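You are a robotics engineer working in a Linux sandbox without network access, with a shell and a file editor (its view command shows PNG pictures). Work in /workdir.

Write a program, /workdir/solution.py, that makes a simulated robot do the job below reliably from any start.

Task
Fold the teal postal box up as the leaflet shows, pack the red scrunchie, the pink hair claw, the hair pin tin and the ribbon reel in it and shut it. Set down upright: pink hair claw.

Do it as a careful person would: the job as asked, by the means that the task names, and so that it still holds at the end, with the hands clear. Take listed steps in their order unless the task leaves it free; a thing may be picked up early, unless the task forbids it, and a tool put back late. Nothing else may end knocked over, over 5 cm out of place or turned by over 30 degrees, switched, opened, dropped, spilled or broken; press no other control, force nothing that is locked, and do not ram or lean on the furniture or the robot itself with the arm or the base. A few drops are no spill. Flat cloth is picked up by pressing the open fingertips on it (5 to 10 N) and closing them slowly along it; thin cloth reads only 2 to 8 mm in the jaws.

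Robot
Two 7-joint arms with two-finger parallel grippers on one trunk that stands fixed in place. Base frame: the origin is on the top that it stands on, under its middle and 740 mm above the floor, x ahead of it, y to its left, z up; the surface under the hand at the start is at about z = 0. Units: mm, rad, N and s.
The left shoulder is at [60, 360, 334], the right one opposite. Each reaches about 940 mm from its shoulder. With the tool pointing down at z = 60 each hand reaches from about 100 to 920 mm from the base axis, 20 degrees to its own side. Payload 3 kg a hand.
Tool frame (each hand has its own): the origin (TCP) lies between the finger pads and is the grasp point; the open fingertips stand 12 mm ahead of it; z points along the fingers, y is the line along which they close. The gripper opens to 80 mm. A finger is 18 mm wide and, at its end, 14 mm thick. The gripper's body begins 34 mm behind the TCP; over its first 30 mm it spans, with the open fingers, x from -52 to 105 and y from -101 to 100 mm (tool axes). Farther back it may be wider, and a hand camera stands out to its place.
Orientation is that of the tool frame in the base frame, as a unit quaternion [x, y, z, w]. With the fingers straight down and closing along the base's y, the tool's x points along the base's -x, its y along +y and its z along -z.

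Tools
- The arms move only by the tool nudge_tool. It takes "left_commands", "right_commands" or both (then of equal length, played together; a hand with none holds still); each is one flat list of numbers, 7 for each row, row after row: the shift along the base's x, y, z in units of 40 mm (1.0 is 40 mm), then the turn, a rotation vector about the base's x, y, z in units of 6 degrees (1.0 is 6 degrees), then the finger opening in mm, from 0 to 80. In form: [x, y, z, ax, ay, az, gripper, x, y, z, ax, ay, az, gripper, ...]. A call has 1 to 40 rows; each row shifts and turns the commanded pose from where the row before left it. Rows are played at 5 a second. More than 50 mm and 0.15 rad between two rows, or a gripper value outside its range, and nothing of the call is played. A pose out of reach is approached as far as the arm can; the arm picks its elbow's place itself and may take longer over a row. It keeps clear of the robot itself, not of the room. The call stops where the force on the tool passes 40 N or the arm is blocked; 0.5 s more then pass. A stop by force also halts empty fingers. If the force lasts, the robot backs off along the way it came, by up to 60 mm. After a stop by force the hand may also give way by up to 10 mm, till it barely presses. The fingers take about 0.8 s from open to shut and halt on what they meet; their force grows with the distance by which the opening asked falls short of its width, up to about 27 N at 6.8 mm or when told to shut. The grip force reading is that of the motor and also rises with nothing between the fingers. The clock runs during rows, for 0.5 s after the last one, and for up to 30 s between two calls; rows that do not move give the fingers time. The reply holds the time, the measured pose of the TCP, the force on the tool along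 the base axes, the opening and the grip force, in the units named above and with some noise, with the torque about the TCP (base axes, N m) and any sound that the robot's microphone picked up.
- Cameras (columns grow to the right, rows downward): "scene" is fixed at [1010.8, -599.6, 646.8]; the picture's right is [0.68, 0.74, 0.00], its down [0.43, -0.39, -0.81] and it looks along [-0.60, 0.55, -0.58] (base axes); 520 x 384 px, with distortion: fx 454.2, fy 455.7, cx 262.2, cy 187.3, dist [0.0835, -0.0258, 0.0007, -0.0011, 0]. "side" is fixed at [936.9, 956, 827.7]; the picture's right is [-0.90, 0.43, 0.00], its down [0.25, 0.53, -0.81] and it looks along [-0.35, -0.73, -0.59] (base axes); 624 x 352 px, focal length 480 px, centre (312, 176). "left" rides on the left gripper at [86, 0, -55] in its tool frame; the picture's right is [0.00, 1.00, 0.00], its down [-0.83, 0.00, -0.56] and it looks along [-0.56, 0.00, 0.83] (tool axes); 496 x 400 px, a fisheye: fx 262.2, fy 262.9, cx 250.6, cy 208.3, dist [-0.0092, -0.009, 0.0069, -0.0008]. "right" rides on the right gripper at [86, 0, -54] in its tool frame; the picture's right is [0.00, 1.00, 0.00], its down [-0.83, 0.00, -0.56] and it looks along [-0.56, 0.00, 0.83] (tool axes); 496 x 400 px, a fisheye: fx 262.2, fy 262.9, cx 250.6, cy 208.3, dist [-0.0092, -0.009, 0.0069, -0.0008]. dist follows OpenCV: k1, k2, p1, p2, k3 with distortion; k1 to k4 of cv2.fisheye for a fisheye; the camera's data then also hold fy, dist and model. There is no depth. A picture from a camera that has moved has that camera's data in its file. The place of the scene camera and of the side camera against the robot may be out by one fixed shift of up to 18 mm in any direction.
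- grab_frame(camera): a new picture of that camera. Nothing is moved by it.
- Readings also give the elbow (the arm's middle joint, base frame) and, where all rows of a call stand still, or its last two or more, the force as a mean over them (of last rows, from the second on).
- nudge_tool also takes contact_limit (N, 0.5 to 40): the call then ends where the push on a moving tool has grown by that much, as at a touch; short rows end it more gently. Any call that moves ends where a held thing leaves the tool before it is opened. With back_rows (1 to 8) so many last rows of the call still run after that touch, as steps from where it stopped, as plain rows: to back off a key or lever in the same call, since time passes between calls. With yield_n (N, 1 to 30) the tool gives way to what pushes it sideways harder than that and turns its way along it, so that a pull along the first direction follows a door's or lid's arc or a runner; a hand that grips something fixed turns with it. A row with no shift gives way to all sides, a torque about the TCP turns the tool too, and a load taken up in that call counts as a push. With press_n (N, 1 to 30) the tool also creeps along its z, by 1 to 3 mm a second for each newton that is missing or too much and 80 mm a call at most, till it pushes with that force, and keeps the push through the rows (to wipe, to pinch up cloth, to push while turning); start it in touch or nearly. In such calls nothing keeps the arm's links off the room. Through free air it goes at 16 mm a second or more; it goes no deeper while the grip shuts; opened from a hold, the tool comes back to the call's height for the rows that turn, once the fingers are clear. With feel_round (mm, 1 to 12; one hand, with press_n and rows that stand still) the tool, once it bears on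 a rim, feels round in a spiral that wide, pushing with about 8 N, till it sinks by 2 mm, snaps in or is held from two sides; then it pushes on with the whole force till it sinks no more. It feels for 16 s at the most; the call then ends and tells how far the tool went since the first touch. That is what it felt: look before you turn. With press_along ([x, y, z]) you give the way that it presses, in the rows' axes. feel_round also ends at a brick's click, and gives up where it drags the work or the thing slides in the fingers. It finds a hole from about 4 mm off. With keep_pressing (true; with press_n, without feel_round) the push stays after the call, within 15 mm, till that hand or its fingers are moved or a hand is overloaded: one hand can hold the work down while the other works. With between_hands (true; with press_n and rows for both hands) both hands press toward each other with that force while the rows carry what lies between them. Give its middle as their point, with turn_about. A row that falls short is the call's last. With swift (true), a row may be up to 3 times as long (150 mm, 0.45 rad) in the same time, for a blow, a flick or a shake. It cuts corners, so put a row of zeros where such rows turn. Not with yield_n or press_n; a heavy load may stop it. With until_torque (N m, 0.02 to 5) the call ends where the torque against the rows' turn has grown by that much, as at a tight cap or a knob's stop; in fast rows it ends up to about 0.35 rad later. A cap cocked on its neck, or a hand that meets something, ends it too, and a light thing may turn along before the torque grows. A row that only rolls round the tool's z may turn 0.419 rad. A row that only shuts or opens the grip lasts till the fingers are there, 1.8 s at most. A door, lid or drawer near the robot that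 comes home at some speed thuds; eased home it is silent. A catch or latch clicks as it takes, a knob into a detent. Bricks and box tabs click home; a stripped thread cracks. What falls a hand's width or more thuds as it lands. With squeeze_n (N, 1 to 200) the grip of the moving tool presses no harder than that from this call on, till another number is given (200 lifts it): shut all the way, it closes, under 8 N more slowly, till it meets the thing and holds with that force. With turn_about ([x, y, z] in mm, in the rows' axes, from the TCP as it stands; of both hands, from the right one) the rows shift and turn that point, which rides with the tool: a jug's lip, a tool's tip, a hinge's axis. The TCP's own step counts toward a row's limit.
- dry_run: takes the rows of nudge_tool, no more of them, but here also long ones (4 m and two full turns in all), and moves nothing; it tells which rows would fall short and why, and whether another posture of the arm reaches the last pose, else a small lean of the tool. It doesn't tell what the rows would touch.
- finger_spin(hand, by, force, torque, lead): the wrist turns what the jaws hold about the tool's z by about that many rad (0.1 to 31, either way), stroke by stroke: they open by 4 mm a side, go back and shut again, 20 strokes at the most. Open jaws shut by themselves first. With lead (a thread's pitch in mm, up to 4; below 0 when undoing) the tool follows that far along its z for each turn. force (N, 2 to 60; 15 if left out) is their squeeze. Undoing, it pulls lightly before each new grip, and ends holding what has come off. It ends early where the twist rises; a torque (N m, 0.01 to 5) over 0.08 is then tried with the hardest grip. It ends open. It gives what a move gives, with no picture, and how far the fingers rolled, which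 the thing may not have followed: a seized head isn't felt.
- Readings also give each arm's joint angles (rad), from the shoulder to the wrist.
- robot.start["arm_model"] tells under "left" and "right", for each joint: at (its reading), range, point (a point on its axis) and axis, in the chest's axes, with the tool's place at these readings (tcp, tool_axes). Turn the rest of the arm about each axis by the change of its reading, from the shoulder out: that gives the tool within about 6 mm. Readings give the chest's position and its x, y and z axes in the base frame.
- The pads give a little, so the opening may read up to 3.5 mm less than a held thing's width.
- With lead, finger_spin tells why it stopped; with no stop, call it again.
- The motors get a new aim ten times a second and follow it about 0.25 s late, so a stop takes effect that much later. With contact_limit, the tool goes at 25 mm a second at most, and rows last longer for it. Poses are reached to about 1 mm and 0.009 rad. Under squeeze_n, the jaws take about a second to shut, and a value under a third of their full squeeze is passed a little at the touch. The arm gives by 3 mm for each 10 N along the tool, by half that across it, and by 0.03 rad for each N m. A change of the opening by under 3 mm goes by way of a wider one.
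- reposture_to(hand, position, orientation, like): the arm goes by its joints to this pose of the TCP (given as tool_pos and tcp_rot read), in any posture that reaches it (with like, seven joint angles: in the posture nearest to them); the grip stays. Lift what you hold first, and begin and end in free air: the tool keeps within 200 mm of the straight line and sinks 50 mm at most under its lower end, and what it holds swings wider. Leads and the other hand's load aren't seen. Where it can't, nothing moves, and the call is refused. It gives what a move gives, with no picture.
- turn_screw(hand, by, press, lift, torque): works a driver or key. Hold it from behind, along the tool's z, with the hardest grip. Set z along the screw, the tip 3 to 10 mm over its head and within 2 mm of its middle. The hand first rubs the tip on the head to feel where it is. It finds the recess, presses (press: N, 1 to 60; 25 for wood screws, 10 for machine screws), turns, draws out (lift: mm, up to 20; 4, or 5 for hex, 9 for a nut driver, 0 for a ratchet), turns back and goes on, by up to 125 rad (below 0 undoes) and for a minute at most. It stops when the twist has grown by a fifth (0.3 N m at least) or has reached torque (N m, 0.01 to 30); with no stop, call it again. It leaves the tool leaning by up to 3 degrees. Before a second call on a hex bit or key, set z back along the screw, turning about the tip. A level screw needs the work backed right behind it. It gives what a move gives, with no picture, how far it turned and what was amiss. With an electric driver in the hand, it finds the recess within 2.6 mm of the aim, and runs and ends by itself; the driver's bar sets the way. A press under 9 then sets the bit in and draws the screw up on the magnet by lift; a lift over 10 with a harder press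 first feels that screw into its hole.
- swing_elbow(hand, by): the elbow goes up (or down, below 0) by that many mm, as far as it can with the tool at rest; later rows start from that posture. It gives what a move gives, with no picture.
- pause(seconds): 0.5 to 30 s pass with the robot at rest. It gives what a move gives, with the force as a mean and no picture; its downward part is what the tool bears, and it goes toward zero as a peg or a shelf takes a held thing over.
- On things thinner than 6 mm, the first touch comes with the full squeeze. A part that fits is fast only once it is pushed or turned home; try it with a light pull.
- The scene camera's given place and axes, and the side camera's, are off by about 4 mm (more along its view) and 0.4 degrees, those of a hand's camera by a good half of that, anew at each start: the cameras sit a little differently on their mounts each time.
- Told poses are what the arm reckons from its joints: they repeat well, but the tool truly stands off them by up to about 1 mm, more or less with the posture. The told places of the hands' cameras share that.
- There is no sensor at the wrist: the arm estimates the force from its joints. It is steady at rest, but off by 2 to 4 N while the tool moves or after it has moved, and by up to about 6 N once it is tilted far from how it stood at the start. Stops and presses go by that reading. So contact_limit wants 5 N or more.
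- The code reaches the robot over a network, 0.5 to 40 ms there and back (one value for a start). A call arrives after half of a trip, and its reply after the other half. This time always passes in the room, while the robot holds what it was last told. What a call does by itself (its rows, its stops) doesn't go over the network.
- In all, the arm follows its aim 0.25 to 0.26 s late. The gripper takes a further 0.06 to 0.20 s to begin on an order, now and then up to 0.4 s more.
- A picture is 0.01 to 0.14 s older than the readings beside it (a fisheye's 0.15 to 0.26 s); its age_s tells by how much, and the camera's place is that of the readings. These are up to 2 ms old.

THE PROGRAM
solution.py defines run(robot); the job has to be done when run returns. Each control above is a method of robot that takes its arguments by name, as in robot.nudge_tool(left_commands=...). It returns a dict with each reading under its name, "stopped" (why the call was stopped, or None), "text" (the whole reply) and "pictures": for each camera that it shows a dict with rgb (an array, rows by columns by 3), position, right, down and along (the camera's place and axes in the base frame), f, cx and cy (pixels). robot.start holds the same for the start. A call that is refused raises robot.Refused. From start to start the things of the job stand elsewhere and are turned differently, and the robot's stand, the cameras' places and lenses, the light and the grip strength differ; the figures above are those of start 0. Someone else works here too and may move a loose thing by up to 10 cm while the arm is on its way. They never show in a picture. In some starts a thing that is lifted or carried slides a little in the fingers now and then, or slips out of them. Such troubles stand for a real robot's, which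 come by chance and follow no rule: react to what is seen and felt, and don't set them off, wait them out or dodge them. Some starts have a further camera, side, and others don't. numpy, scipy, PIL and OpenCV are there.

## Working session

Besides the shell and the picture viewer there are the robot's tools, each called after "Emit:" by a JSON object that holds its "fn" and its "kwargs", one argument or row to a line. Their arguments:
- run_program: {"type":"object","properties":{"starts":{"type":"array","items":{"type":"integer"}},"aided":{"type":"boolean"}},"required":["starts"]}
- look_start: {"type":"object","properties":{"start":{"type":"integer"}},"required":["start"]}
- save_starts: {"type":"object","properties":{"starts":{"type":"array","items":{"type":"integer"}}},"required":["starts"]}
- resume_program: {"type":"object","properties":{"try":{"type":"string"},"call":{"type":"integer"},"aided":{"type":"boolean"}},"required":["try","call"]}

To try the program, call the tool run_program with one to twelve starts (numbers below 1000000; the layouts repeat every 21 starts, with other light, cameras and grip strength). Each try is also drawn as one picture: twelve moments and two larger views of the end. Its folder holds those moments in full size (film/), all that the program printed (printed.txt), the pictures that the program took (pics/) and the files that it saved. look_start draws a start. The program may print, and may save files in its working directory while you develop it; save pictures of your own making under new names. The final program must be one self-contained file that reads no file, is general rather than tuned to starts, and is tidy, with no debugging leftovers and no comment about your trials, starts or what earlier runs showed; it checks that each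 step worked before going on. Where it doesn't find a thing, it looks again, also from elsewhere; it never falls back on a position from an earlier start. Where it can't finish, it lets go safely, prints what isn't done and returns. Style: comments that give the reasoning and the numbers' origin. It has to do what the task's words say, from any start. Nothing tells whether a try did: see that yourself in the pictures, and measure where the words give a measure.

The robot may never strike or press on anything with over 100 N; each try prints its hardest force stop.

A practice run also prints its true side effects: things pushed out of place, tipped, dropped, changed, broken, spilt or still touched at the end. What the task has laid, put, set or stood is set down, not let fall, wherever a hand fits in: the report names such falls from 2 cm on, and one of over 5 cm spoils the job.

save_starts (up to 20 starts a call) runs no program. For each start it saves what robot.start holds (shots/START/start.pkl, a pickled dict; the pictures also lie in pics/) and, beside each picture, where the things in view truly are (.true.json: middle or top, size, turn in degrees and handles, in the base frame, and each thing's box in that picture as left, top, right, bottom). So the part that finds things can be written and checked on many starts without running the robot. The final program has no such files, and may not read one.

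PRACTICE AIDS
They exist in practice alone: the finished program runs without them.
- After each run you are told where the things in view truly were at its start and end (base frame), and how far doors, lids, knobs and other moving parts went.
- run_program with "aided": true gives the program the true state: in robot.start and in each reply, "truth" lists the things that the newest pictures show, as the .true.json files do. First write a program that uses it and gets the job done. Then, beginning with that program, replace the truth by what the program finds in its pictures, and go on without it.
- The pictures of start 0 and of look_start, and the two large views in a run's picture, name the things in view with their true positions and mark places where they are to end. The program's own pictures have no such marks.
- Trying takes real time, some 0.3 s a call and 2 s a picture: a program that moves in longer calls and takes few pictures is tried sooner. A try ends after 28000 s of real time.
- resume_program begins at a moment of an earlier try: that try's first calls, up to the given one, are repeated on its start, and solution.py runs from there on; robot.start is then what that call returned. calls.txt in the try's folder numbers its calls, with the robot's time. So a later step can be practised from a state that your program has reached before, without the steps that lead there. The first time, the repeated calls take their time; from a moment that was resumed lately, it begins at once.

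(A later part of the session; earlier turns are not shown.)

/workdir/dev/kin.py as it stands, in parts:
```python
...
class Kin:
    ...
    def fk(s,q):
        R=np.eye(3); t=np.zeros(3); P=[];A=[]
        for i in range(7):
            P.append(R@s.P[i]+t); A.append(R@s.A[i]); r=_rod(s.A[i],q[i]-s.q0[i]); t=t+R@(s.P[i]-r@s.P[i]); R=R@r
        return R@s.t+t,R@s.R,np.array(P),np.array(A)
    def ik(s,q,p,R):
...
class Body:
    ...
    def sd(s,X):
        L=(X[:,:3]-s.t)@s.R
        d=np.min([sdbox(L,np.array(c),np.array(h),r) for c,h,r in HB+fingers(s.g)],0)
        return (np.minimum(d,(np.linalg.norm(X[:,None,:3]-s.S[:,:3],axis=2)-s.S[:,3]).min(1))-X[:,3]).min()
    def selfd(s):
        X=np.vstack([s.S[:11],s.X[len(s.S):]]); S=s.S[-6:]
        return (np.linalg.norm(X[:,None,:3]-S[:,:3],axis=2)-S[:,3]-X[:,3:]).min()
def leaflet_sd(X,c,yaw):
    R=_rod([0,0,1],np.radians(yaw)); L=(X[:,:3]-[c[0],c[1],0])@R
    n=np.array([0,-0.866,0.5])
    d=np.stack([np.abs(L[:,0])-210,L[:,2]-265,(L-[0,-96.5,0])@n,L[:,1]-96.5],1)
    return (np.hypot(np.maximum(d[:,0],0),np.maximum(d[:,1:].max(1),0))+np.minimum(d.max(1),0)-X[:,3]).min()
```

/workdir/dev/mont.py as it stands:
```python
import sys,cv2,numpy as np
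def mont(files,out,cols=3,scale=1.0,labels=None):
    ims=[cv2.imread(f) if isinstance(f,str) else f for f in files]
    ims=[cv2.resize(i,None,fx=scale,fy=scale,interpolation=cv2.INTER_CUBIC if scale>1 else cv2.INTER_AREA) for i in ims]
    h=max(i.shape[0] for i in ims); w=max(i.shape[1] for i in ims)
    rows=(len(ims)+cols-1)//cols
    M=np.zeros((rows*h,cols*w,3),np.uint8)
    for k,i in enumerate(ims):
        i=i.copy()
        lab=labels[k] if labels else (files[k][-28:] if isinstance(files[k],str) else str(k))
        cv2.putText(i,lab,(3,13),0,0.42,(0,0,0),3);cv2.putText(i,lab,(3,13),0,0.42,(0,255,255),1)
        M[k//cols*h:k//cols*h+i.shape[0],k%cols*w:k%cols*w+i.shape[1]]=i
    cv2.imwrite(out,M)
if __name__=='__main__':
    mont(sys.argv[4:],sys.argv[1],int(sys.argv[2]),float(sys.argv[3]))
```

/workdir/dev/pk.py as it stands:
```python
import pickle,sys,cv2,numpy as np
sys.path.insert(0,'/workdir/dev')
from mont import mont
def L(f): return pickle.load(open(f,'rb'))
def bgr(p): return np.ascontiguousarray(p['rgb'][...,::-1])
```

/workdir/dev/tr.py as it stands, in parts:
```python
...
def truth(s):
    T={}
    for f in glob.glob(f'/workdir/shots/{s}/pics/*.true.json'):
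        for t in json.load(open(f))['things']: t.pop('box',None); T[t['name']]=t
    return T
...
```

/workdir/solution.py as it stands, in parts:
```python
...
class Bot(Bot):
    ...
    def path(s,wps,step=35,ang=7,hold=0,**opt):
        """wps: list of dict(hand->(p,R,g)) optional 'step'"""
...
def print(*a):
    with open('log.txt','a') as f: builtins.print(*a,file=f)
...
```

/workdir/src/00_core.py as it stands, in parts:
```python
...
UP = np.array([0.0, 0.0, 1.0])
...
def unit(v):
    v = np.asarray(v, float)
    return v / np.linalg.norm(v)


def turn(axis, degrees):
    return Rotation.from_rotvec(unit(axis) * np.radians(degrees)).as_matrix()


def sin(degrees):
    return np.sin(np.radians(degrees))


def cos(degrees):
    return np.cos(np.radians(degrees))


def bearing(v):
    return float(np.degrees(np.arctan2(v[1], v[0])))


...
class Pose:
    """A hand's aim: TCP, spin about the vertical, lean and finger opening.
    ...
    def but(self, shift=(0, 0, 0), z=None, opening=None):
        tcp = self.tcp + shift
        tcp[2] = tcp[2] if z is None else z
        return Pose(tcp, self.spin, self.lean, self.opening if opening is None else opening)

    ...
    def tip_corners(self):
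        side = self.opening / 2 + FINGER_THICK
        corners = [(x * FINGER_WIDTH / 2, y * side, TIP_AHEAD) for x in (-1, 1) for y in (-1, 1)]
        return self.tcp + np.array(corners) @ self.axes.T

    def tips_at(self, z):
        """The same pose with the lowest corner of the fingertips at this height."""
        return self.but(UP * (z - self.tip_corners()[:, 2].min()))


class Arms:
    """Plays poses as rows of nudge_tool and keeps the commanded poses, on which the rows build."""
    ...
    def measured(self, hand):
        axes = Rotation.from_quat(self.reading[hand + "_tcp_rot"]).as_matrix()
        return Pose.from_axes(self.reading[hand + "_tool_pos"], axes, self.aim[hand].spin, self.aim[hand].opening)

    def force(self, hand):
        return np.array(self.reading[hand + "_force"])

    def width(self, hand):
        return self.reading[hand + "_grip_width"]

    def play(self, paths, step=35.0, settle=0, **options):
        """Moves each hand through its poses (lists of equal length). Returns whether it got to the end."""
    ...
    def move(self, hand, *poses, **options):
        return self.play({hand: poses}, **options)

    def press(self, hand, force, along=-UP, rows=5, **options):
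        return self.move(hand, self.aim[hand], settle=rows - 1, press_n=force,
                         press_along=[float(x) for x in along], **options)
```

View /workdir/tmp/a.png

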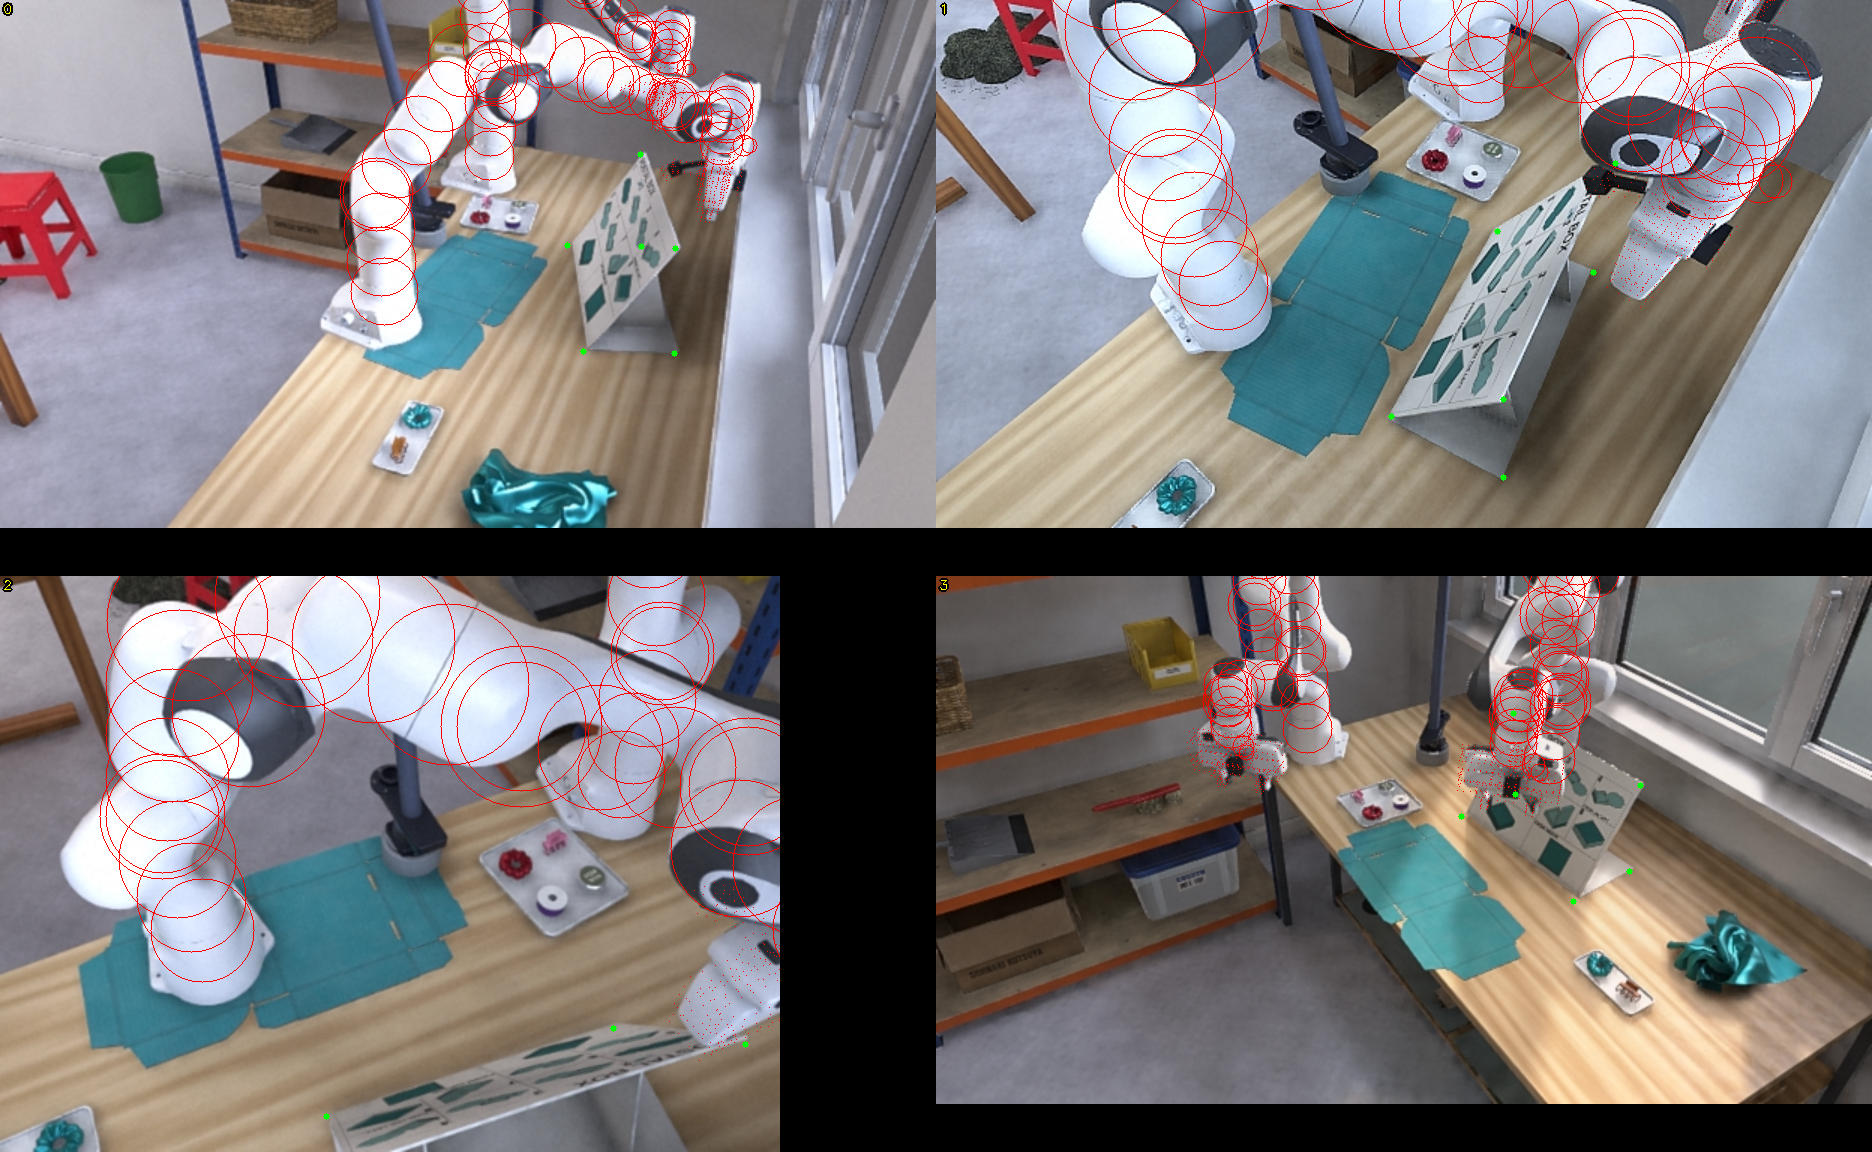

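```bash
cd /workdir; sed -i 's/s6=A\[5\]\*np.sign.*/s6=A[5]/' dev/kin.py
cat > dev/fold1.py <<'E'

class BoxFrame:
    def __init__(self, centre, to_lid):
        self.origin = np.array([centre[0], centre[1], 0.0])
        self.v = unit([to_lid[0], to_lid[1], 0])
        self.mirror = 1 if self.v[1] > 0 else -1
        self.u = self.mirror * np.cross(self.v, UP)
        self.axes = np.column_stack([self.u, self.v, UP])
        self.front, self.back = ("right", "left")[::self.mirror]
    def way(self, d): return np.asarray(d, float) @ self.axes.T
    def place(self, p): return self.origin + self.way(p)
    def local(self, p): return (np.asarray(p, float) - self.origin) @ self.axes
    def pose(self, point, spin=0, lean=(0, 0), opening=0, lead=None):
        """point: the middle of the fingertips with z their lowest corner; with lead, the corner leading that way"""
        pose = Pose((0, 0, 0), bearing(self.u) + self.mirror * spin, self.way([*lean, 0]), opening)
        corners = pose.tip_corners()
        if lead is None:
            at = np.r_[corners.mean(0)[:2], corners[:, 2].min()]
        else:
            reach = corners @ self.way(lead)
            at = corners[reach > reach.max() - 0.5].mean(0)
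        return pose.but(self.place(point) - at)

class Job:
    def __init__(self, robot):
        self.robot = robot; self.arms = Arms(robot)
    def hover(self, height=85, **goals):
        a = self.arms
        a.play({h: [a.aim[h].tips_at(max(height, a.aim[h].tip_corners()[:,2].min())), g.tips_at(max(height,g.tip_corners()[:,2].min()))] for h, g in goals.items()})
    def hold(self, hand, pose, force=18):
        a = self.arms
        a.move(hand, pose.tips_at(15), pose.tips_at(5.5))
        a.press(hand, 7, rows=4); a.press(hand, force, rows=3, keep_pressing=True)
    def lift_edge(self, hand, hinge, out, length, spin, angles=(0, 9, 20, 32, 45), push=13):
        a, box = self.arms, self.box
        out = np.array(out, float); hinge = np.array(hinge, float)
        start = box.pose(hinge + out * (length + 4), spin, lead=-out)
        a.move(hand, start.tips_at(12), start.tips_at(2.5))
        a.press(hand, 4)
        a.move(hand, a.aim[hand].but(UP * 0.3))
        a.press(hand, 8, box.way(-out), rows=5)
        a.press(hand, push, box.way(-out), rows=3); note(self,'edge')
        ray = lambda t: box.way(out * cos(t) + UP * sin(t))
        for t0, t1 in zip(angles, angles[1:]):
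            a.move(hand, a.aim[hand].but(length * (ray(t1) - ray(t0))), step=3, press_n=push, press_along=list(-ray((t0 + t1) / 2 * 0.7)))
            note(self,'lift')
    def arc(self, hinge, out, length, angles, spin, lean=(0,0), bite=10, gap=0):
        out = np.array(out, float); poses = []
        for t in angles:
            along, normal = out * cos(t) + UP * sin(t), out * sin(t) - UP * cos(t)
            shaft = -self.box.pose((0,0,0),spin,lean).axes[:,2] @ self.box.axes
            shaft = unit(out*(shaft@out)+UP*shaft[2])
            p = np.array(hinge) + along * length + normal * 1.5 - bite * (shaft if shaft@normal < 0 else along) + out * gap
            poses.append(self.box.pose(p, spin, lean, lead=-out))
        return poses
    def raise_panel(self, hand, hinge, out, length, spin, final):
        a, box = self.arms, self.box
        self.lift_edge(hand, hinge, out, length, spin)
        out = np.array(out, float)
        behind = box.pose(np.array(hinge) + out * (length + 4), spin, lead=-out)
        a.move(hand, behind.tips_at(22), behind.tips_at(2.5), step=12, settle=1); note(self,'behind')
        first = np.degrees(np.arcsin(12.5 / length))
        a.move(hand, *self.arc(hinge, out, length, np.linspace(first, final, 16), spin), settle=1); note(self,'bent')
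        back = self.arc(hinge, out, length, [final - 15, final - 30, final - 38], spin)
        a.move(hand, *back, back[-1].tips_at(70), step=20); note(self,'free')
    def sides(self):
        box = self.box; F, K = box.front, box.back
        hold = box.pose((-35, 40, 0), 0, (0,0), 80)
        self.hover(**{K: hold, F: box.pose((155, -25, 0), 180)})
        self.hold(K, hold)
        self.raise_panel(F, (91.6, -25, 1.5), (1, 0, 0), 49.7, 180, 119)
        self.locate(); box=self.box
        hold = box.pose((45, -35, 0), 180, (0,0), 80)
        self.hover(**{F: hold, K: box.pose((-155, 25, 0), 0)})
        self.hold(F, hold)
        self.raise_panel(K, (-91.6, 25, 1.5), (-1, 0, 0), 49.7, 0, 119)
        self.locate()
    def ear(self, hand, side, end, spin, final, lean=(0,0)):
        a, box = self.arms, self.box
        hinge = np.array([91.6 * side, 93.3 * end, 20]); poses = []
        base = box.pose((0,0,0), spin, lean); C = box.local(base.tip_corners())
        def at(t, gap=0):
            along = np.array([-side * sin(t), end * cos(t), 0]); push = np.array([-side * cos(t), -end * sin(t), 0])
            return box.pose(hinge + along * 38 - push * (1.5 + gap + (C @ push).max()), spin, lean)
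        self.hover(**{hand: at(0, 9)}, height=65)
        a.move(hand, at(0, 9), *[at(t) for t in np.linspace(0, final, 13)], step=20, settle=1); note(self,'ear')
        a.move(hand, at(final - 20), at(final - 40), at(final - 40).tips_at(65), step=20); note(self,'free')
    def ears(self):
        box = self.box; F, K = box.front, box.back
        hold = box.pose((0, 190, 0), -90, (0, 0), 80)
        self.hover(**{K: hold, F: box.pose((110, -130, 0), 90)})
        self.hold(K, hold, 14)
        for side in (1, -1): self.ear(F, side, -1, 90, 116)
        self.locate(); box=self.box
        hold = box.pose((0, -135, 0), 90, (0, 0), 80)
        self.hover(**{F: hold, K: box.pose((-110, 130, 0), -90)})
        self.hold(F, hold, 14)
        for side in (-1, 1): self.ear(K, side, 1, -90, 120)
        self.locate()
E
cat > dev/shim.py <<'E'

import builtins, pickle, time
np.set_printoptions(precision=1, suppress=True, linewidth=200)
NAMES=['left side','right side','left front ear','right front ear','left back ear','right back ear','front wall','wall top','inner wall','back wall','lid','left lid wing','right lid wing','lid flap']
SHORT=['LS','RS','LFE','RFE','LBE','RBE','FW','WT','IW','BW','LID','LW','RW','FL']
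def log(*a):
    with open('log.txt','a') as f: builtins.print(*a,file=f)
class Spy:
    def __init__(s,r):
        s.r=r; s.T={}; s.start=r.start; s.Refused=r.Refused; s.n=0; s.last={}; s.take(r.start); s.fake=hasattr(r,'mark')
    def take(s,d):
        for t in d.get('truth') or []: s.T[t['name'].replace('teal postal box ','')]=t
        if d.get('stopped'): log('  STOP',s.n,d['stopped'].replace('(the readings are from after the stop)','').replace('; the commanded pose is now the measured one',''))
        for l in d.get('text','').split('\n'):
            if any(w in l for w in('click','sound','thud','heard')): log('  HEARD',s.n,l)
        return d
    def __getattr__(s,k):
        f=getattr(s.r,k)
        def g(*a,**kw):
            s.n+=1; return s.take(f(*a,**kw))
        return g
def true_frame(T):
    B=T['teal postal box']; c=np.array(B['centre']); y=np.radians(B['yaw'])
    P=[(0,0,*c[:2])]+[(u,v,*T[n]['pivot'][:2]) for n,u,v in(('left side',-91.6,0),('right side',91.6,0),('front wall',0,-96.5),('back wall',0,96.6)) if n in T and np.hypot(*(np.array(T[n]['pivot'])-c-turn(UP,B['yaw'])@[u,v,0])[:2])<2.5]
    P=np.array(P); a=P[:,0]+1j*P[:,1]; w=P[:,2]+1j*P[:,3]
    r=np.sum((w-w.mean())*np.conj(a-a.mean()))+3300*np.exp(1j*y); r/=abs(r); o=w.mean()-r*a.mean()
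    return BoxFrame((o.real,o.imag),(-r.imag,r.real))
def note(job,tag='',full=False):
    s=job.robot
    if s.fake: s.r.mark(tag); return
    d=job.arms.reading; txt=''; fr=getattr(job,'box',None)
    if 'teal postal box' in s.T:
        fr=true_frame(s.T); A={k:s.T[n]['now'] for k,n in zip(SHORT,NAMES) if n in s.T}
        txt='box %.0f %.0f %.1f'%(*fr.origin[:2],bearing(fr.u))+(' TILT%d'%s.T['teal postal box']['tilt'] if s.T['teal postal box']['tilt'] else '')+' '+' '.join('%s%.0f'%(k,v) for k,v in A.items() if full or abs(v-s.last.get(k,0))>0.9)
        for k,v in A.items():
            if abs(v-s.last.get(k,0))>0.9: s.last[k]=v
    if fr is not None:
        for k,h in(('F',fr.front),('K',fr.back)):
            txt+=' |%s %.0f %.0f %.1f f %.0f %.0f %.0f g%.0f'%(k,*fr.local(job.arms.measured(h).tip_corners().mean(0)),*job.arms.force(h)@fr.axes,job.arms.width(h))
    log('#%d t%.0f'%(s.n,d['t']),tag,txt)
def snap(job,*cams):
    for c in cams:
        d=job.robot.grab_frame(camera=c)
        if not job.robot.fake: pickle.dump((d['pictures'][c],dict(job.robot.T)),open('s%03d_%s.pkl'%(job.robot.n,c),'wb'))
E
cat > dev/preview.py <<'E'
import sys,copy; sys.path.insert(0,'/workdir/dev')
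from pk import *; from tr import truth; from kin import *
class Fake:
    class Refused(Exception): pass
    def __init__(s,start,box=None,leaf='keep',verbose=True):
        s.start=L(f'/workdir/shots/{start}/start.pkl'); T={}
        for k in range(start%21,40,21): T.update(truth(k))
        s.T=[t for n,t in T.items() if 'pivot' not in t]; s.box=T['teal postal box']
        if box: s.box['centre']=[box[0],box[1],2]; s.box['yaw']=box[2]
        lf=T.get('box leaflet',dict(centre=[190,50],yaw=92)); s.leaf=(lf['centre'],lf['yaw']) if leaf=='keep' else leaf
        s.start['truth']=s.T; s.k={h:Kin(s.start,h) for h in('left','right')}
        s.q={h:s.k[h].q0.copy() for h in s.k}; s.c={h:s.k[h].fk(s.q[h])[:2] for h in s.k}; s.g={h:80 for h in s.k}
        s.B={h:Body(s.k[h],s.q[h],80) for h in s.k}; s.m={}; s.t=0; s.out=[]; s.verbose=verbose; s.f={h:[0,0,0] for h in s.k}
    def low(s,k,v): s.m[k]=min(s.m.get(k,1e9),v)
    def read(s):
        d=dict(stopped=None,text='',t=s.t,truth=s.T,pictures=s.start['pictures'])
        for h in s.k: d.update({h+'_tool_pos':s.c[h][0],h+'_tcp_rot':Rotation.from_matrix(s.c[h][1]).as_quat(),h+'_force':s.f[h],h+'_grip_width':s.g[h],h+'_joint angles':s.q[h],h+'_grasp_force':10})
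        return d
    def nudge_tool(s,**kw):
        C={h:np.reshape(kw[h+'_commands'],(-1,7)) for h in s.k if h+'_commands' in kw}
        for i in range(len(next(iter(C.values())))):
            s.t+=0.2
            for h,c in C.items():
                r=c[i]; assert np.linalg.norm(r[:3])<=1.25 and np.linalg.norm(r[3:6])*6<8.59 and 0<=r[6]<=80
                s.f[h]=-kw.get('press_n',0)*np.array(kw.get('press_along',[0,0,0]))
                if not np.abs(r[:6]).max()>1e-6 and r[6]==s.g[h]: continue
                s.c[h]=(s.c[h][0]+r[:3]*40,Rotation.from_rotvec(np.radians(r[3:6]*6)).as_matrix()@s.c[h][1]); s.g[h]=r[6]
                s.q[h],e=s.k[h].ik(s.q[h],*s.c[h]); b=s.B[h]=Body(s.k[h],s.q[h],r[6])
                s.low(h[0]+'reach',20-e*5); mg=np.degrees(np.minimum(s.q[h]-s.k[h].rng[:,0],s.k[h].rng[:,1]-s.q[h])); s.low(h[0]+'j%d'%(mg.argmin()+1),mg.min()*2)
                s.low(h[0]+'stretch',(s.q[h][3]-0.47)*40)
                if s.leaf: s.low(h[0]+'leaf',leaflet_sd(b.M,*s.leaf))
                s.low(h[0]+'table',min(b.H[:,2].min(),(b.S[:b.nfore,2]-b.S[:b.nfore,3]).min())*3)
                s.low(h[0]+'pole',(np.hypot(b.M[:,0]+10,b.M[:,1])-b.M[:,3]-45).min()); s.low(h[0]+'self',b.selfd())
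            s.low('arms',min(s.B['left'].sd(s.B['right'].X),s.B['right'].sd(s.B['left'].X)))
        s.t+=0.5
        return s.read()
    def grab_frame(s,camera): return s.read()
    def pause(s,seconds): return s.read()
    def mark(s,tag):
        bad={k:int(v) for k,v in s.m.items() if v<15}
        if bad: s.out.append('%s@%d %s'%(tag,s.t,' '.join('%s=%d'%x for x in bad.items())))
        s.m={}
if __name__=='__main__':
    ns={}; exec(open('/workdir/solution.py').read(),ns); ns['log']=lambda *a:None
    for a in sys.argv[1:]:
        v=[int(x) for x in a.split(',')]
        f=Fake(v[0],v[1:4],'keep' if len(v)<5 else None if len(v)==5 else (v[4:6],v[6])); ns['run'](f); f.mark('end'); print(a,'t=%d'%f.t,'; '.join(f.out))
E
cat > dev/m1.py <<'E'

def _loc(self): self.box=true_frame(self.robot.T)
Job.locate=_loc
def run(robot):
    job=Job(Spy(robot)); job.locate(); a=job.arms; box=job.box; F,K=box.front,box.back
    job.hover(330,**{K:box.pose((-60,130,330),0,(30,0),80),F:box.pose((0,-250,330),90)}); snap(job,K); job.locate(); note(job,'look')
    job.sides(); job.ears(); note(job,'ears',True)
    snap(job,'scene')
E
cat src/00_core.py dev/fold1.py dev/shim.py dev/m1.py > solution.py; python3 dev/preview.py 4 4,520,60,-20 4,520,60,20 2,450,-60,180,0
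```

```text
4 t=91 
4,520,60,-20 t=90 ear@70 rleaf=11
4,520,60,20 t=91 
2,450,-60,180,0 t=90 edge@16 arms=0; lift@17 arms=3; lift@18 arms=3; lift@19 arms=3; lift@21 arms=3; behind@22 arms=5; bent@26 arms=-8; free@28 arms=-2; edge@39 arms=-10; lift@43 arms=8; lift@44 arms=0; behind@46 arms=8; bent@50 arms=-5; free@51 arms=-21; ear@63 arms=-12; ear@82 rj4=9
```

```bash
cd /workdir && ls && cat src/00_core.py && cat dev/fold1.py
```

```text
dev
log.txt
pics
runs
shots
solution.py
src
start0
tmp
import cv2
import numpy as np
from scipy import ndimage
from scipy.optimize import least_squares
from scipy.spatial.transform import Rotation

HANDS = ("left", "right")
UP = np.array([0.0, 0.0, 1.0])
FINGERS_DOWN = np.diag([-1.0, 1.0, -1.0])
TIP_AHEAD, FINGER_WIDTH, FINGER_THICK, MAX_OPENING = 12.0, 18.0, 14.0, 80.0


class Unfinished(Exception):
    """A step did not work and cannot be mended."""


def unit(v):
    v = np.asarray(v, float)
    return v / np.linalg.norm(v)


def turn(axis, degrees):
    return Rotation.from_rotvec(unit(axis) * np.radians(degrees)).as_matrix()


def sin(degrees):
    return np.sin(np.radians(degrees))


def cos(degrees):
    return np.cos(np.radians(degrees))


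def bearing(v):
    return float(np.degrees(np.arctan2(v[1], v[0])))


def wrap(degrees, period=360.0):
    return (degrees + period / 2) % period - period / 2


class Pose:
    """A hand's aim: TCP, spin about the vertical, lean and finger opening.

    Spin 0 has the camera toward the robot. It is never wrapped, so blending two poses turns the wrist the way
    that its last joint allows. The lean is a level vector, in degrees, toward where the wrist tips.
    """

    def __init__(self, tcp, spin, lean=(0, 0), opening=0.0):
        self.tcp = np.array(tcp, float)
        self.spin = float(spin)
        self.lean = np.array(lean[:2], float)
        self.opening = float(opening)
        tip = Rotation.from_rotvec(np.radians([-self.lean[1], self.lean[0], 0]))
        self.axes = tip.as_matrix() @ turn(UP, self.spin) @ FINGERS_DOWN

    @staticmethod
    def from_axes(tcp, axes, near_spin, opening):
        back = -axes[:, 2]
        level = np.hypot(back[0], back[1])
        lean = back[:2] / max(level, 1e-9) * np.degrees(np.arctan2(level, back[2]))
        rest = Pose(tcp, 0, lean).axes.T @ axes
        return Pose(tcp, near_spin + wrap(-bearing(rest[:, 0]) - near_spin), lean, opening)

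    def but(self, shift=(0, 0, 0), z=None, opening=None):
        tcp = self.tcp + shift
        tcp[2] = tcp[2] if z is None else z
        return Pose(tcp, self.spin, self.lean, self.opening if opening is None else opening)

    def blend(self, other, t):
        return Pose(self.tcp + t * (other.tcp - self.tcp), self.spin + t * (other.spin - self.spin),
                    self.lean + t * (other.lean - self.lean), other.opening)

    def tip_corners(self):
        side = self.opening / 2 + FINGER_THICK
        corners = [(x * FINGER_WIDTH / 2, y * side, TIP_AHEAD) for x in (-1, 1) for y in (-1, 1)]
        return self.tcp + np.array(corners) @ self.axes.T

    def tips_at(self, z):
        """The same pose with the lowest corner of the fingertips at this height."""
        return self.but(UP * (z - self.tip_corners()[:, 2].min()))


class Arms:
    """Plays poses as rows of nudge_tool and keeps the commanded poses, on which the rows build."""

    def __init__(self, robot):
        self.robot = robot
        self.reading = robot.start
        self.aim = {}
        for hand in HANDS:
            self.aim[hand] = Pose((0, 0, 0), 0, opening=np.clip(self.reading[hand + "_grip_width"], 0, MAX_OPENING))
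            self.aim[hand] = self.measured(hand)

    def measured(self, hand):
        axes = Rotation.from_quat(self.reading[hand + "_tcp_rot"]).as_matrix()
        return Pose.from_axes(self.reading[hand + "_tool_pos"], axes, self.aim[hand].spin, self.aim[hand].opening)

    def force(self, hand):
        return np.array(self.reading[hand + "_force"])

    def width(self, hand):
        return self.reading[hand + "_grip_width"]

    def play(self, paths, step=35.0, settle=0, **options):
        """Moves each hand through its poses (lists of equal length). Returns whether it got to the end."""
        rows = {hand: [self.aim[hand]] for hand in paths}
        for goals in zip(*paths.values()):
            legs = [(rows[hand][-1], goal) for hand, goal in zip(paths, goals)]
            # 8 degrees a row stay under the 0.15 rad that a row may turn.
            count = max(max(np.linalg.norm(b.tcp - a.tcp) / step,
                            np.hypot(b.spin - a.spin, np.linalg.norm(b.lean - a.lean)) / 7.0, 1) for a, b in legs)
            count = int(np.ceil(count - 1e-6))
            for hand, (a, b) in zip(paths, legs):
                rows[hand] += [a.blend(b, (i + 1) / count) for i in range(count)]
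        for poses in rows.values():
            poses += poses[-1:] * settle
        for first in range(0, len(poses) - 1, 40):
            commands = {}
            for hand in paths:
                part = rows[hand][first:first + 41]
                commands[hand + "_commands"] = [
                    float(x) for a, b in zip(part, part[1:])
                    for x in (*(b.tcp - a.tcp) / 40,
                              *Rotation.from_matrix(b.axes @ a.axes.T).as_rotvec(degrees=True) / 6, b.opening)]
            self.reading = self.robot.nudge_tool(**commands, **options)
            stopped = self.reading["stopped"]
            for hand in paths:
                self.aim[hand] = rows[hand][first:first + 41][-1]
                if stopped or "press_n" in options:
                    self.aim[hand] = self.measured(hand)
            if stopped:
                return False
        return True

    def move(self, hand, *poses, **options):
        return self.play({hand: poses}, **options)

    def press(self, hand, force, along=-UP, rows=5, **options):
        return self.move(hand, self.aim[hand], settle=rows - 1, press_n=force,
                         press_along=[float(x) for x in along], **options)

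class BoxFrame:
    def __init__(self, centre, to_lid):
        self.origin = np.array([centre[0], centre[1], 0.0])
        self.v = unit([to_lid[0], to_lid[1], 0])
        self.mirror = 1 if self.v[1] > 0 else -1
        self.u = self.mirror * np.cross(self.v, UP)
        self.axes = np.column_stack([self.u, self.v, UP])
        self.front, self.back = ("right", "left")[::self.mirror]
    def way(self, d): return np.asarray(d, float) @ self.axes.T
    def place(self, p): return self.origin + self.way(p)
    def local(self, p): return (np.asarray(p, float) - self.origin) @ self.axes
    def pose(self, point, spin=0, lean=(0, 0), opening=0, lead=None):
        """point: the middle of the fingertips with z their lowest corner; with lead, the corner leading that way"""
        pose = Pose((0, 0, 0), bearing(self.u) + self.mirror * spin, self.way([*lean, 0]), opening)
        corners = pose.tip_corners()
        if lead is None:
            at = np.r_[corners.mean(0)[:2], corners[:, 2].min()]
        else:
            reach = corners @ self.way(lead)
            at = corners[reach > reach.max() - 0.5].mean(0)
        return pose.but(self.place(point) - at)

class Job:
    def __init__(self, robot):
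        self.robot = robot; self.arms = Arms(robot)
    def hover(self, height=85, **goals):
        a = self.arms
        a.play({h: [a.aim[h].tips_at(max(height, a.aim[h].tip_corners()[:,2].min())), g.tips_at(max(height,g.tip_corners()[:,2].min()))] for h, g in goals.items()})
    def hold(self, hand, pose, force=18):
        a = self.arms
        a.move(hand, pose.tips_at(15), pose.tips_at(5.5))
        a.press(hand, 7, rows=4); a.press(hand, force, rows=3, keep_pressing=True)
    def lift_edge(self, hand, hinge, out, length, spin, angles=(0, 9, 20, 32, 45), push=13):
        a, box = self.arms, self.box
        out = np.array(out, float); hinge = np.array(hinge, float)
        start = box.pose(hinge + out * (length + 4), spin, lead=-out)
        a.move(hand, start.tips_at(12), start.tips_at(2.5))
        a.press(hand, 4)
        a.move(hand, a.aim[hand].but(UP * 0.3))
        a.press(hand, 8, box.way(-out), rows=5)
        a.press(hand, push, box.way(-out), rows=3); note(self,'edge')
        ray = lambda t: box.way(out * cos(t) + UP * sin(t))
        for t0, t1 in zip(angles, angles[1:]):
            a.move(hand, a.aim[hand].but(length * (ray(t1) - ray(t0))), step=3, press_n=push, press_along=list(-ray((t0 + t1) / 2 * 0.7)))
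            note(self,'lift')
    def arc(self, hinge, out, length, angles, spin, lean=(0,0), bite=10, gap=0):
        out = np.array(out, float); poses = []
        for t in angles:
            along, normal = out * cos(t) + UP * sin(t), out * sin(t) - UP * cos(t)
            shaft = -self.box.pose((0,0,0),spin,lean).axes[:,2] @ self.box.axes
            shaft = unit(out*(shaft@out)+UP*shaft[2])
            p = np.array(hinge) + along * length + normal * 1.5 - bite * (shaft if shaft@normal < 0 else along) + out * gap
            poses.append(self.box.pose(p, spin, lean, lead=-out))
        return poses
    def raise_panel(self, hand, hinge, out, length, spin, final):
        a, box = self.arms, self.box
        self.lift_edge(hand, hinge, out, length, spin)
        out = np.array(out, float)
        behind = box.pose(np.array(hinge) + out * (length + 4), spin, lead=-out)
        a.move(hand, behind.tips_at(22), behind.tips_at(2.5), step=12, settle=1); note(self,'behind')
        first = np.degrees(np.arcsin(12.5 / length))
        a.move(hand, *self.arc(hinge, out, length, np.linspace(first, final, 16), spin), settle=1); note(self,'bent')
        back = self.arc(hinge, out, length, [final - 15, final - 30, final - 38], spin)
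        a.move(hand, *back, back[-1].tips_at(70), step=20); note(self,'free')
    def sides(self):
        box = self.box; F, K = box.front, box.back
        hold = box.pose((-35, 40, 0), 0, (0,0), 80)
        self.hover(**{K: hold, F: box.pose((155, -25, 0), 180)})
        self.hold(K, hold)
        self.raise_panel(F, (91.6, -25, 1.5), (1, 0, 0), 49.7, 180, 119)
        self.locate(); box=self.box
        hold = box.pose((45, -35, 0), 180, (0,0), 80)
        self.hover(**{F: hold, K: box.pose((-155, 25, 0), 0)})
        self.hold(F, hold)
        self.raise_panel(K, (-91.6, 25, 1.5), (-1, 0, 0), 49.7, 0, 119)
        self.locate()
    def ear(self, hand, side, end, spin, final, lean=(0,0)):
        a, box = self.arms, self.box
        hinge = np.array([91.6 * side, 93.3 * end, 20]); poses = []
        base = box.pose((0,0,0), spin, lean); C = box.local(base.tip_corners())
        def at(t, gap=0):
            along = np.array([-side * sin(t), end * cos(t), 0]); push = np.array([-side * cos(t), -end * sin(t), 0])
            return box.pose(hinge + along * 38 - push * (1.5 + gap + (C @ push).max()), spin, lean)
        self.hover(**{hand: at(0, 9)}, height=65)
        a.move(hand, at(0, 9), *[at(t) for t in np.linspace(0, final, 13)], step=20, settle=1); note(self,'ear')
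        a.move(hand, at(final - 20), at(final - 40), at(final - 40).tips_at(65), step=20); note(self,'free')
    def ears(self):
        box = self.box; F, K = box.front, box.back
        hold = box.pose((0, 190, 0), -90, (0, 0), 80)
        self.hover(**{K: hold, F: box.pose((110, -130, 0), 90)})
        self.hold(K, hold, 14)
        for side in (1, -1): self.ear(F, side, -1, 90, 116)
        self.locate(); box=self.box
        hold = box.pose((0, -135, 0), 90, (0, 0), 80)
        self.hover(**{F: hold, K: box.pose((-110, 130, 0), -90)})
        self.hold(F, hold, 14)
        for side in (-1, 1): self.ear(K, side, 1, -90, 120)
        self.locate()
```

```bash
cd /workdir && cat dev/shim.py dev/m1.py dev/log && cat dev/preview.py
```

```text
import builtins, pickle, time
np.set_printoptions(precision=1, suppress=True, linewidth=200)
NAMES=['left side','right side','left front ear','right front ear','left back ear','right back ear','front wall','wall top','inner wall','back wall','lid','left lid wing','right lid wing','lid flap']
SHORT=['LS','RS','LFE','RFE','LBE','RBE','FW','WT','IW','BW','LID','LW','RW','FL']
def log(*a):
    with open('log.txt','a') as f: builtins.print(*a,file=f)
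class Spy:
    def __init__(s,r):
        s.r=r; s.T={}; s.start=r.start; s.Refused=r.Refused; s.n=0; s.last={}; s.take(r.start); s.fake=hasattr(r,'mark')
    def take(s,d):
        for t in d.get('truth') or []: s.T[t['name'].replace('teal postal box ','')]=t
        if d.get('stopped'): log('  STOP',s.n,d['stopped'].replace('(the readings are from after the stop)','').replace('; the commanded pose is now the measured one',''))
        for l in d.get('text','').split('\n'):
            if any(w in l for w in('click','sound','thud','heard')): log('  HEARD',s.n,l)
        return d
    def __getattr__(s,k):
        f=getattr(s.r,k)
        def g(*a,**kw):
            s.n+=1; return s.take(f(*a,**kw))
        return g
def true_frame(T):
    B=T['teal postal box']; c=np.array(B['centre']); y=np.radians(B['yaw'])
    P=[(0,0,*c[:2])]+[(u,v,*T[n]['pivot'][:2]) for n,u,v in(('left side',-91.6,0),('right side',91.6,0),('front wall',0,-96.5),('back wall',0,96.6)) if n in T and np.hypot(*(np.array(T[n]['pivot'])-c-turn(UP,B['yaw'])@[u,v,0])[:2])<2.5]
    P=np.array(P); a=P[:,0]+1j*P[:,1]; w=P[:,2]+1j*P[:,3]
    r=np.sum((w-w.mean())*np.conj(a-a.mean()))+3300*np.exp(1j*y); r/=abs(r); o=w.mean()-r*a.mean()
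    return BoxFrame((o.real,o.imag),(-r.imag,r.real))
def note(job,tag='',full=False):
    s=job.robot
    if s.fake: s.r.mark(tag); return
    d=job.arms.reading; txt=''; fr=getattr(job,'box',None)
    if 'teal postal box' in s.T:
        fr=true_frame(s.T); A={k:s.T[n]['now'] for k,n in zip(SHORT,NAMES) if n in s.T}
        txt='box %.0f %.0f %.1f'%(*fr.origin[:2],bearing(fr.u))+(' TILT%d'%s.T['teal postal box']['tilt'] if s.T['teal postal box']['tilt'] else '')+' '+' '.join('%s%.0f'%(k,v) for k,v in A.items() if full or abs(v-s.last.get(k,0))>0.9)
        for k,v in A.items():
            if abs(v-s.last.get(k,0))>0.9: s.last[k]=v
    if fr is not None:
        for k,h in(('F',fr.front),('K',fr.back)):
            txt+=' |%s %.0f %.0f %.1f f %.0f %.0f %.0f g%.0f'%(k,*fr.local(job.arms.measured(h).tip_corners().mean(0)),*job.arms.force(h)@fr.axes,job.arms.width(h))
    log('#%d t%.0f'%(s.n,d['t']),tag,txt)
def snap(job,*cams):
    for c in cams:
        d=job.robot.grab_frame(camera=c)
        if not job.robot.fake: pickle.dump((d['pictures'][c],dict(job.robot.T)),open('s%03d_%s.pkl'%(job.robot.n,c),'wb'))

def _loc(self): self.box=true_frame(self.robot.T)
Job.locate=_loc
def run(robot):
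    job=Job(Spy(robot)); job.locate(); a=job.arms; box=job.box; F,K=box.front,box.back
    job.hover(330,**{K:box.pose((-60,130,330),0,(30,0),80),F:box.pose((0,-250,330),90)}); snap(job,K); job.locate(); note(job,'look')
    job.sides(); job.ears(); note(job,'ears',True)
    snap(job,'scene')
cat $(ls -d /workdir/runs/* | tail -1)/log.txt
import sys,copy; sys.path.insert(0,'/workdir/dev')
from pk import *; from tr import truth; from kin import *
class Fake:
    class Refused(Exception): pass
    def __init__(s,start,box=None,leaf='keep',verbose=True):
        s.start=L(f'/workdir/shots/{start}/start.pkl'); T={}
        for k in range(start%21,40,21): T.update(truth(k))
        s.T=[t for n,t in T.items() if 'pivot' not in t]; s.box=T['teal postal box']
        if box: s.box['centre']=[box[0],box[1],2]; s.box['yaw']=box[2]
        lf=T.get('box leaflet',dict(centre=[190,50],yaw=92)); s.leaf=(lf['centre'],lf['yaw']) if leaf=='keep' else leaf
        s.start['truth']=s.T; s.k={h:Kin(s.start,h) for h in('left','right')}
        s.q={h:s.k[h].q0.copy() for h in s.k}; s.c={h:s.k[h].fk(s.q[h])[:2] for h in s.k}; s.g={h:80 for h in s.k}
        s.B={h:Body(s.k[h],s.q[h],80) for h in s.k}; s.m={}; s.t=0; s.out=[]; s.verbose=verbose; s.f={h:[0,0,0] for h in s.k}
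    def low(s,k,v): s.m[k]=min(s.m.get(k,1e9),v)
    def read(s):
        d=dict(stopped=None,text='',t=s.t,truth=s.T,pictures=s.start['pictures'])
        for h in s.k: d.update({h+'_tool_pos':s.c[h][0],h+'_tcp_rot':Rotation.from_matrix(s.c[h][1]).as_quat(),h+'_force':s.f[h],h+'_grip_width':s.g[h],h+'_joint angles':s.q[h],h+'_grasp_force':10})
        return d
    def nudge_tool(s,**kw):
        C={h:np.reshape(kw[h+'_commands'],(-1,7)) for h in s.k if h+'_commands' in kw}
        for i in range(len(next(iter(C.values())))):
            s.t+=0.2
            for h,c in C.items():
                r=c[i]; assert np.linalg.norm(r[:3])<=1.25 and np.linalg.norm(r[3:6])*6<8.59 and 0<=r[6]<=80
                s.f[h]=-kw.get('press_n',0)*np.array(kw.get('press_along',[0,0,0]))
                if not np.abs(r[:6]).max()>1e-6 and r[6]==s.g[h]: continue
                s.c[h]=(s.c[h][0]+r[:3]*40,Rotation.from_rotvec(np.radians(r[3:6]*6)).as_matrix()@s.c[h][1]); s.g[h]=r[6]
                s.q[h],e=s.k[h].ik(s.q[h],*s.c[h]); b=s.B[h]=Body(s.k[h],s.q[h],r[6])
                s.low(h[0]+'reach',20-e*5); mg=np.degrees(np.minimum(s.q[h]-s.k[h].rng[:,0],s.k[h].rng[:,1]-s.q[h])); s.low(h[0]+'j%d'%(mg.argmin()+1),mg.min()*2)
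                s.low(h[0]+'stretch',(s.q[h][3]-0.47)*40)
                if s.leaf: s.low(h[0]+'leaf',leaflet_sd(b.M,*s.leaf))
                s.low(h[0]+'table',min(b.H[:,2].min(),(b.S[:b.nfore,2]-b.S[:b.nfore,3]).min())*3)
                s.low(h[0]+'pole',(np.hypot(b.M[:,0]+10,b.M[:,1])-b.M[:,3]-45).min()); s.low(h[0]+'self',b.selfd())
            s.low('arms',min(s.B['left'].sd(s.B['right'].X),s.B['right'].sd(s.B['left'].X)))
        s.t+=0.5
        return s.read()
    def grab_frame(s,camera): return s.read()
    def pause(s,seconds): return s.read()
    def mark(s,tag):
        bad={k:int(v) for k,v in s.m.items() if v<15}
        if bad: s.out.append('%s@%d %s'%(tag,s.t,' '.join('%s=%d'%x for x in bad.items())))
        s.m={}
if __name__=='__main__':
    ns={}; exec(open('/workdir/solution.py').read(),ns); ns['log']=lambda *a:None
    for a in sys.argv[1:]:
        v=[int(x) for x in a.split(',')]
        f=Fake(v[0],v[1:4],'keep' if len(v)<5 else None if len(v)==5 else (v[4:6],v[6])); ns['run'](f); f.mark('end'); print(a,'t=%d'%f.t,'; '.join(f.out))
```

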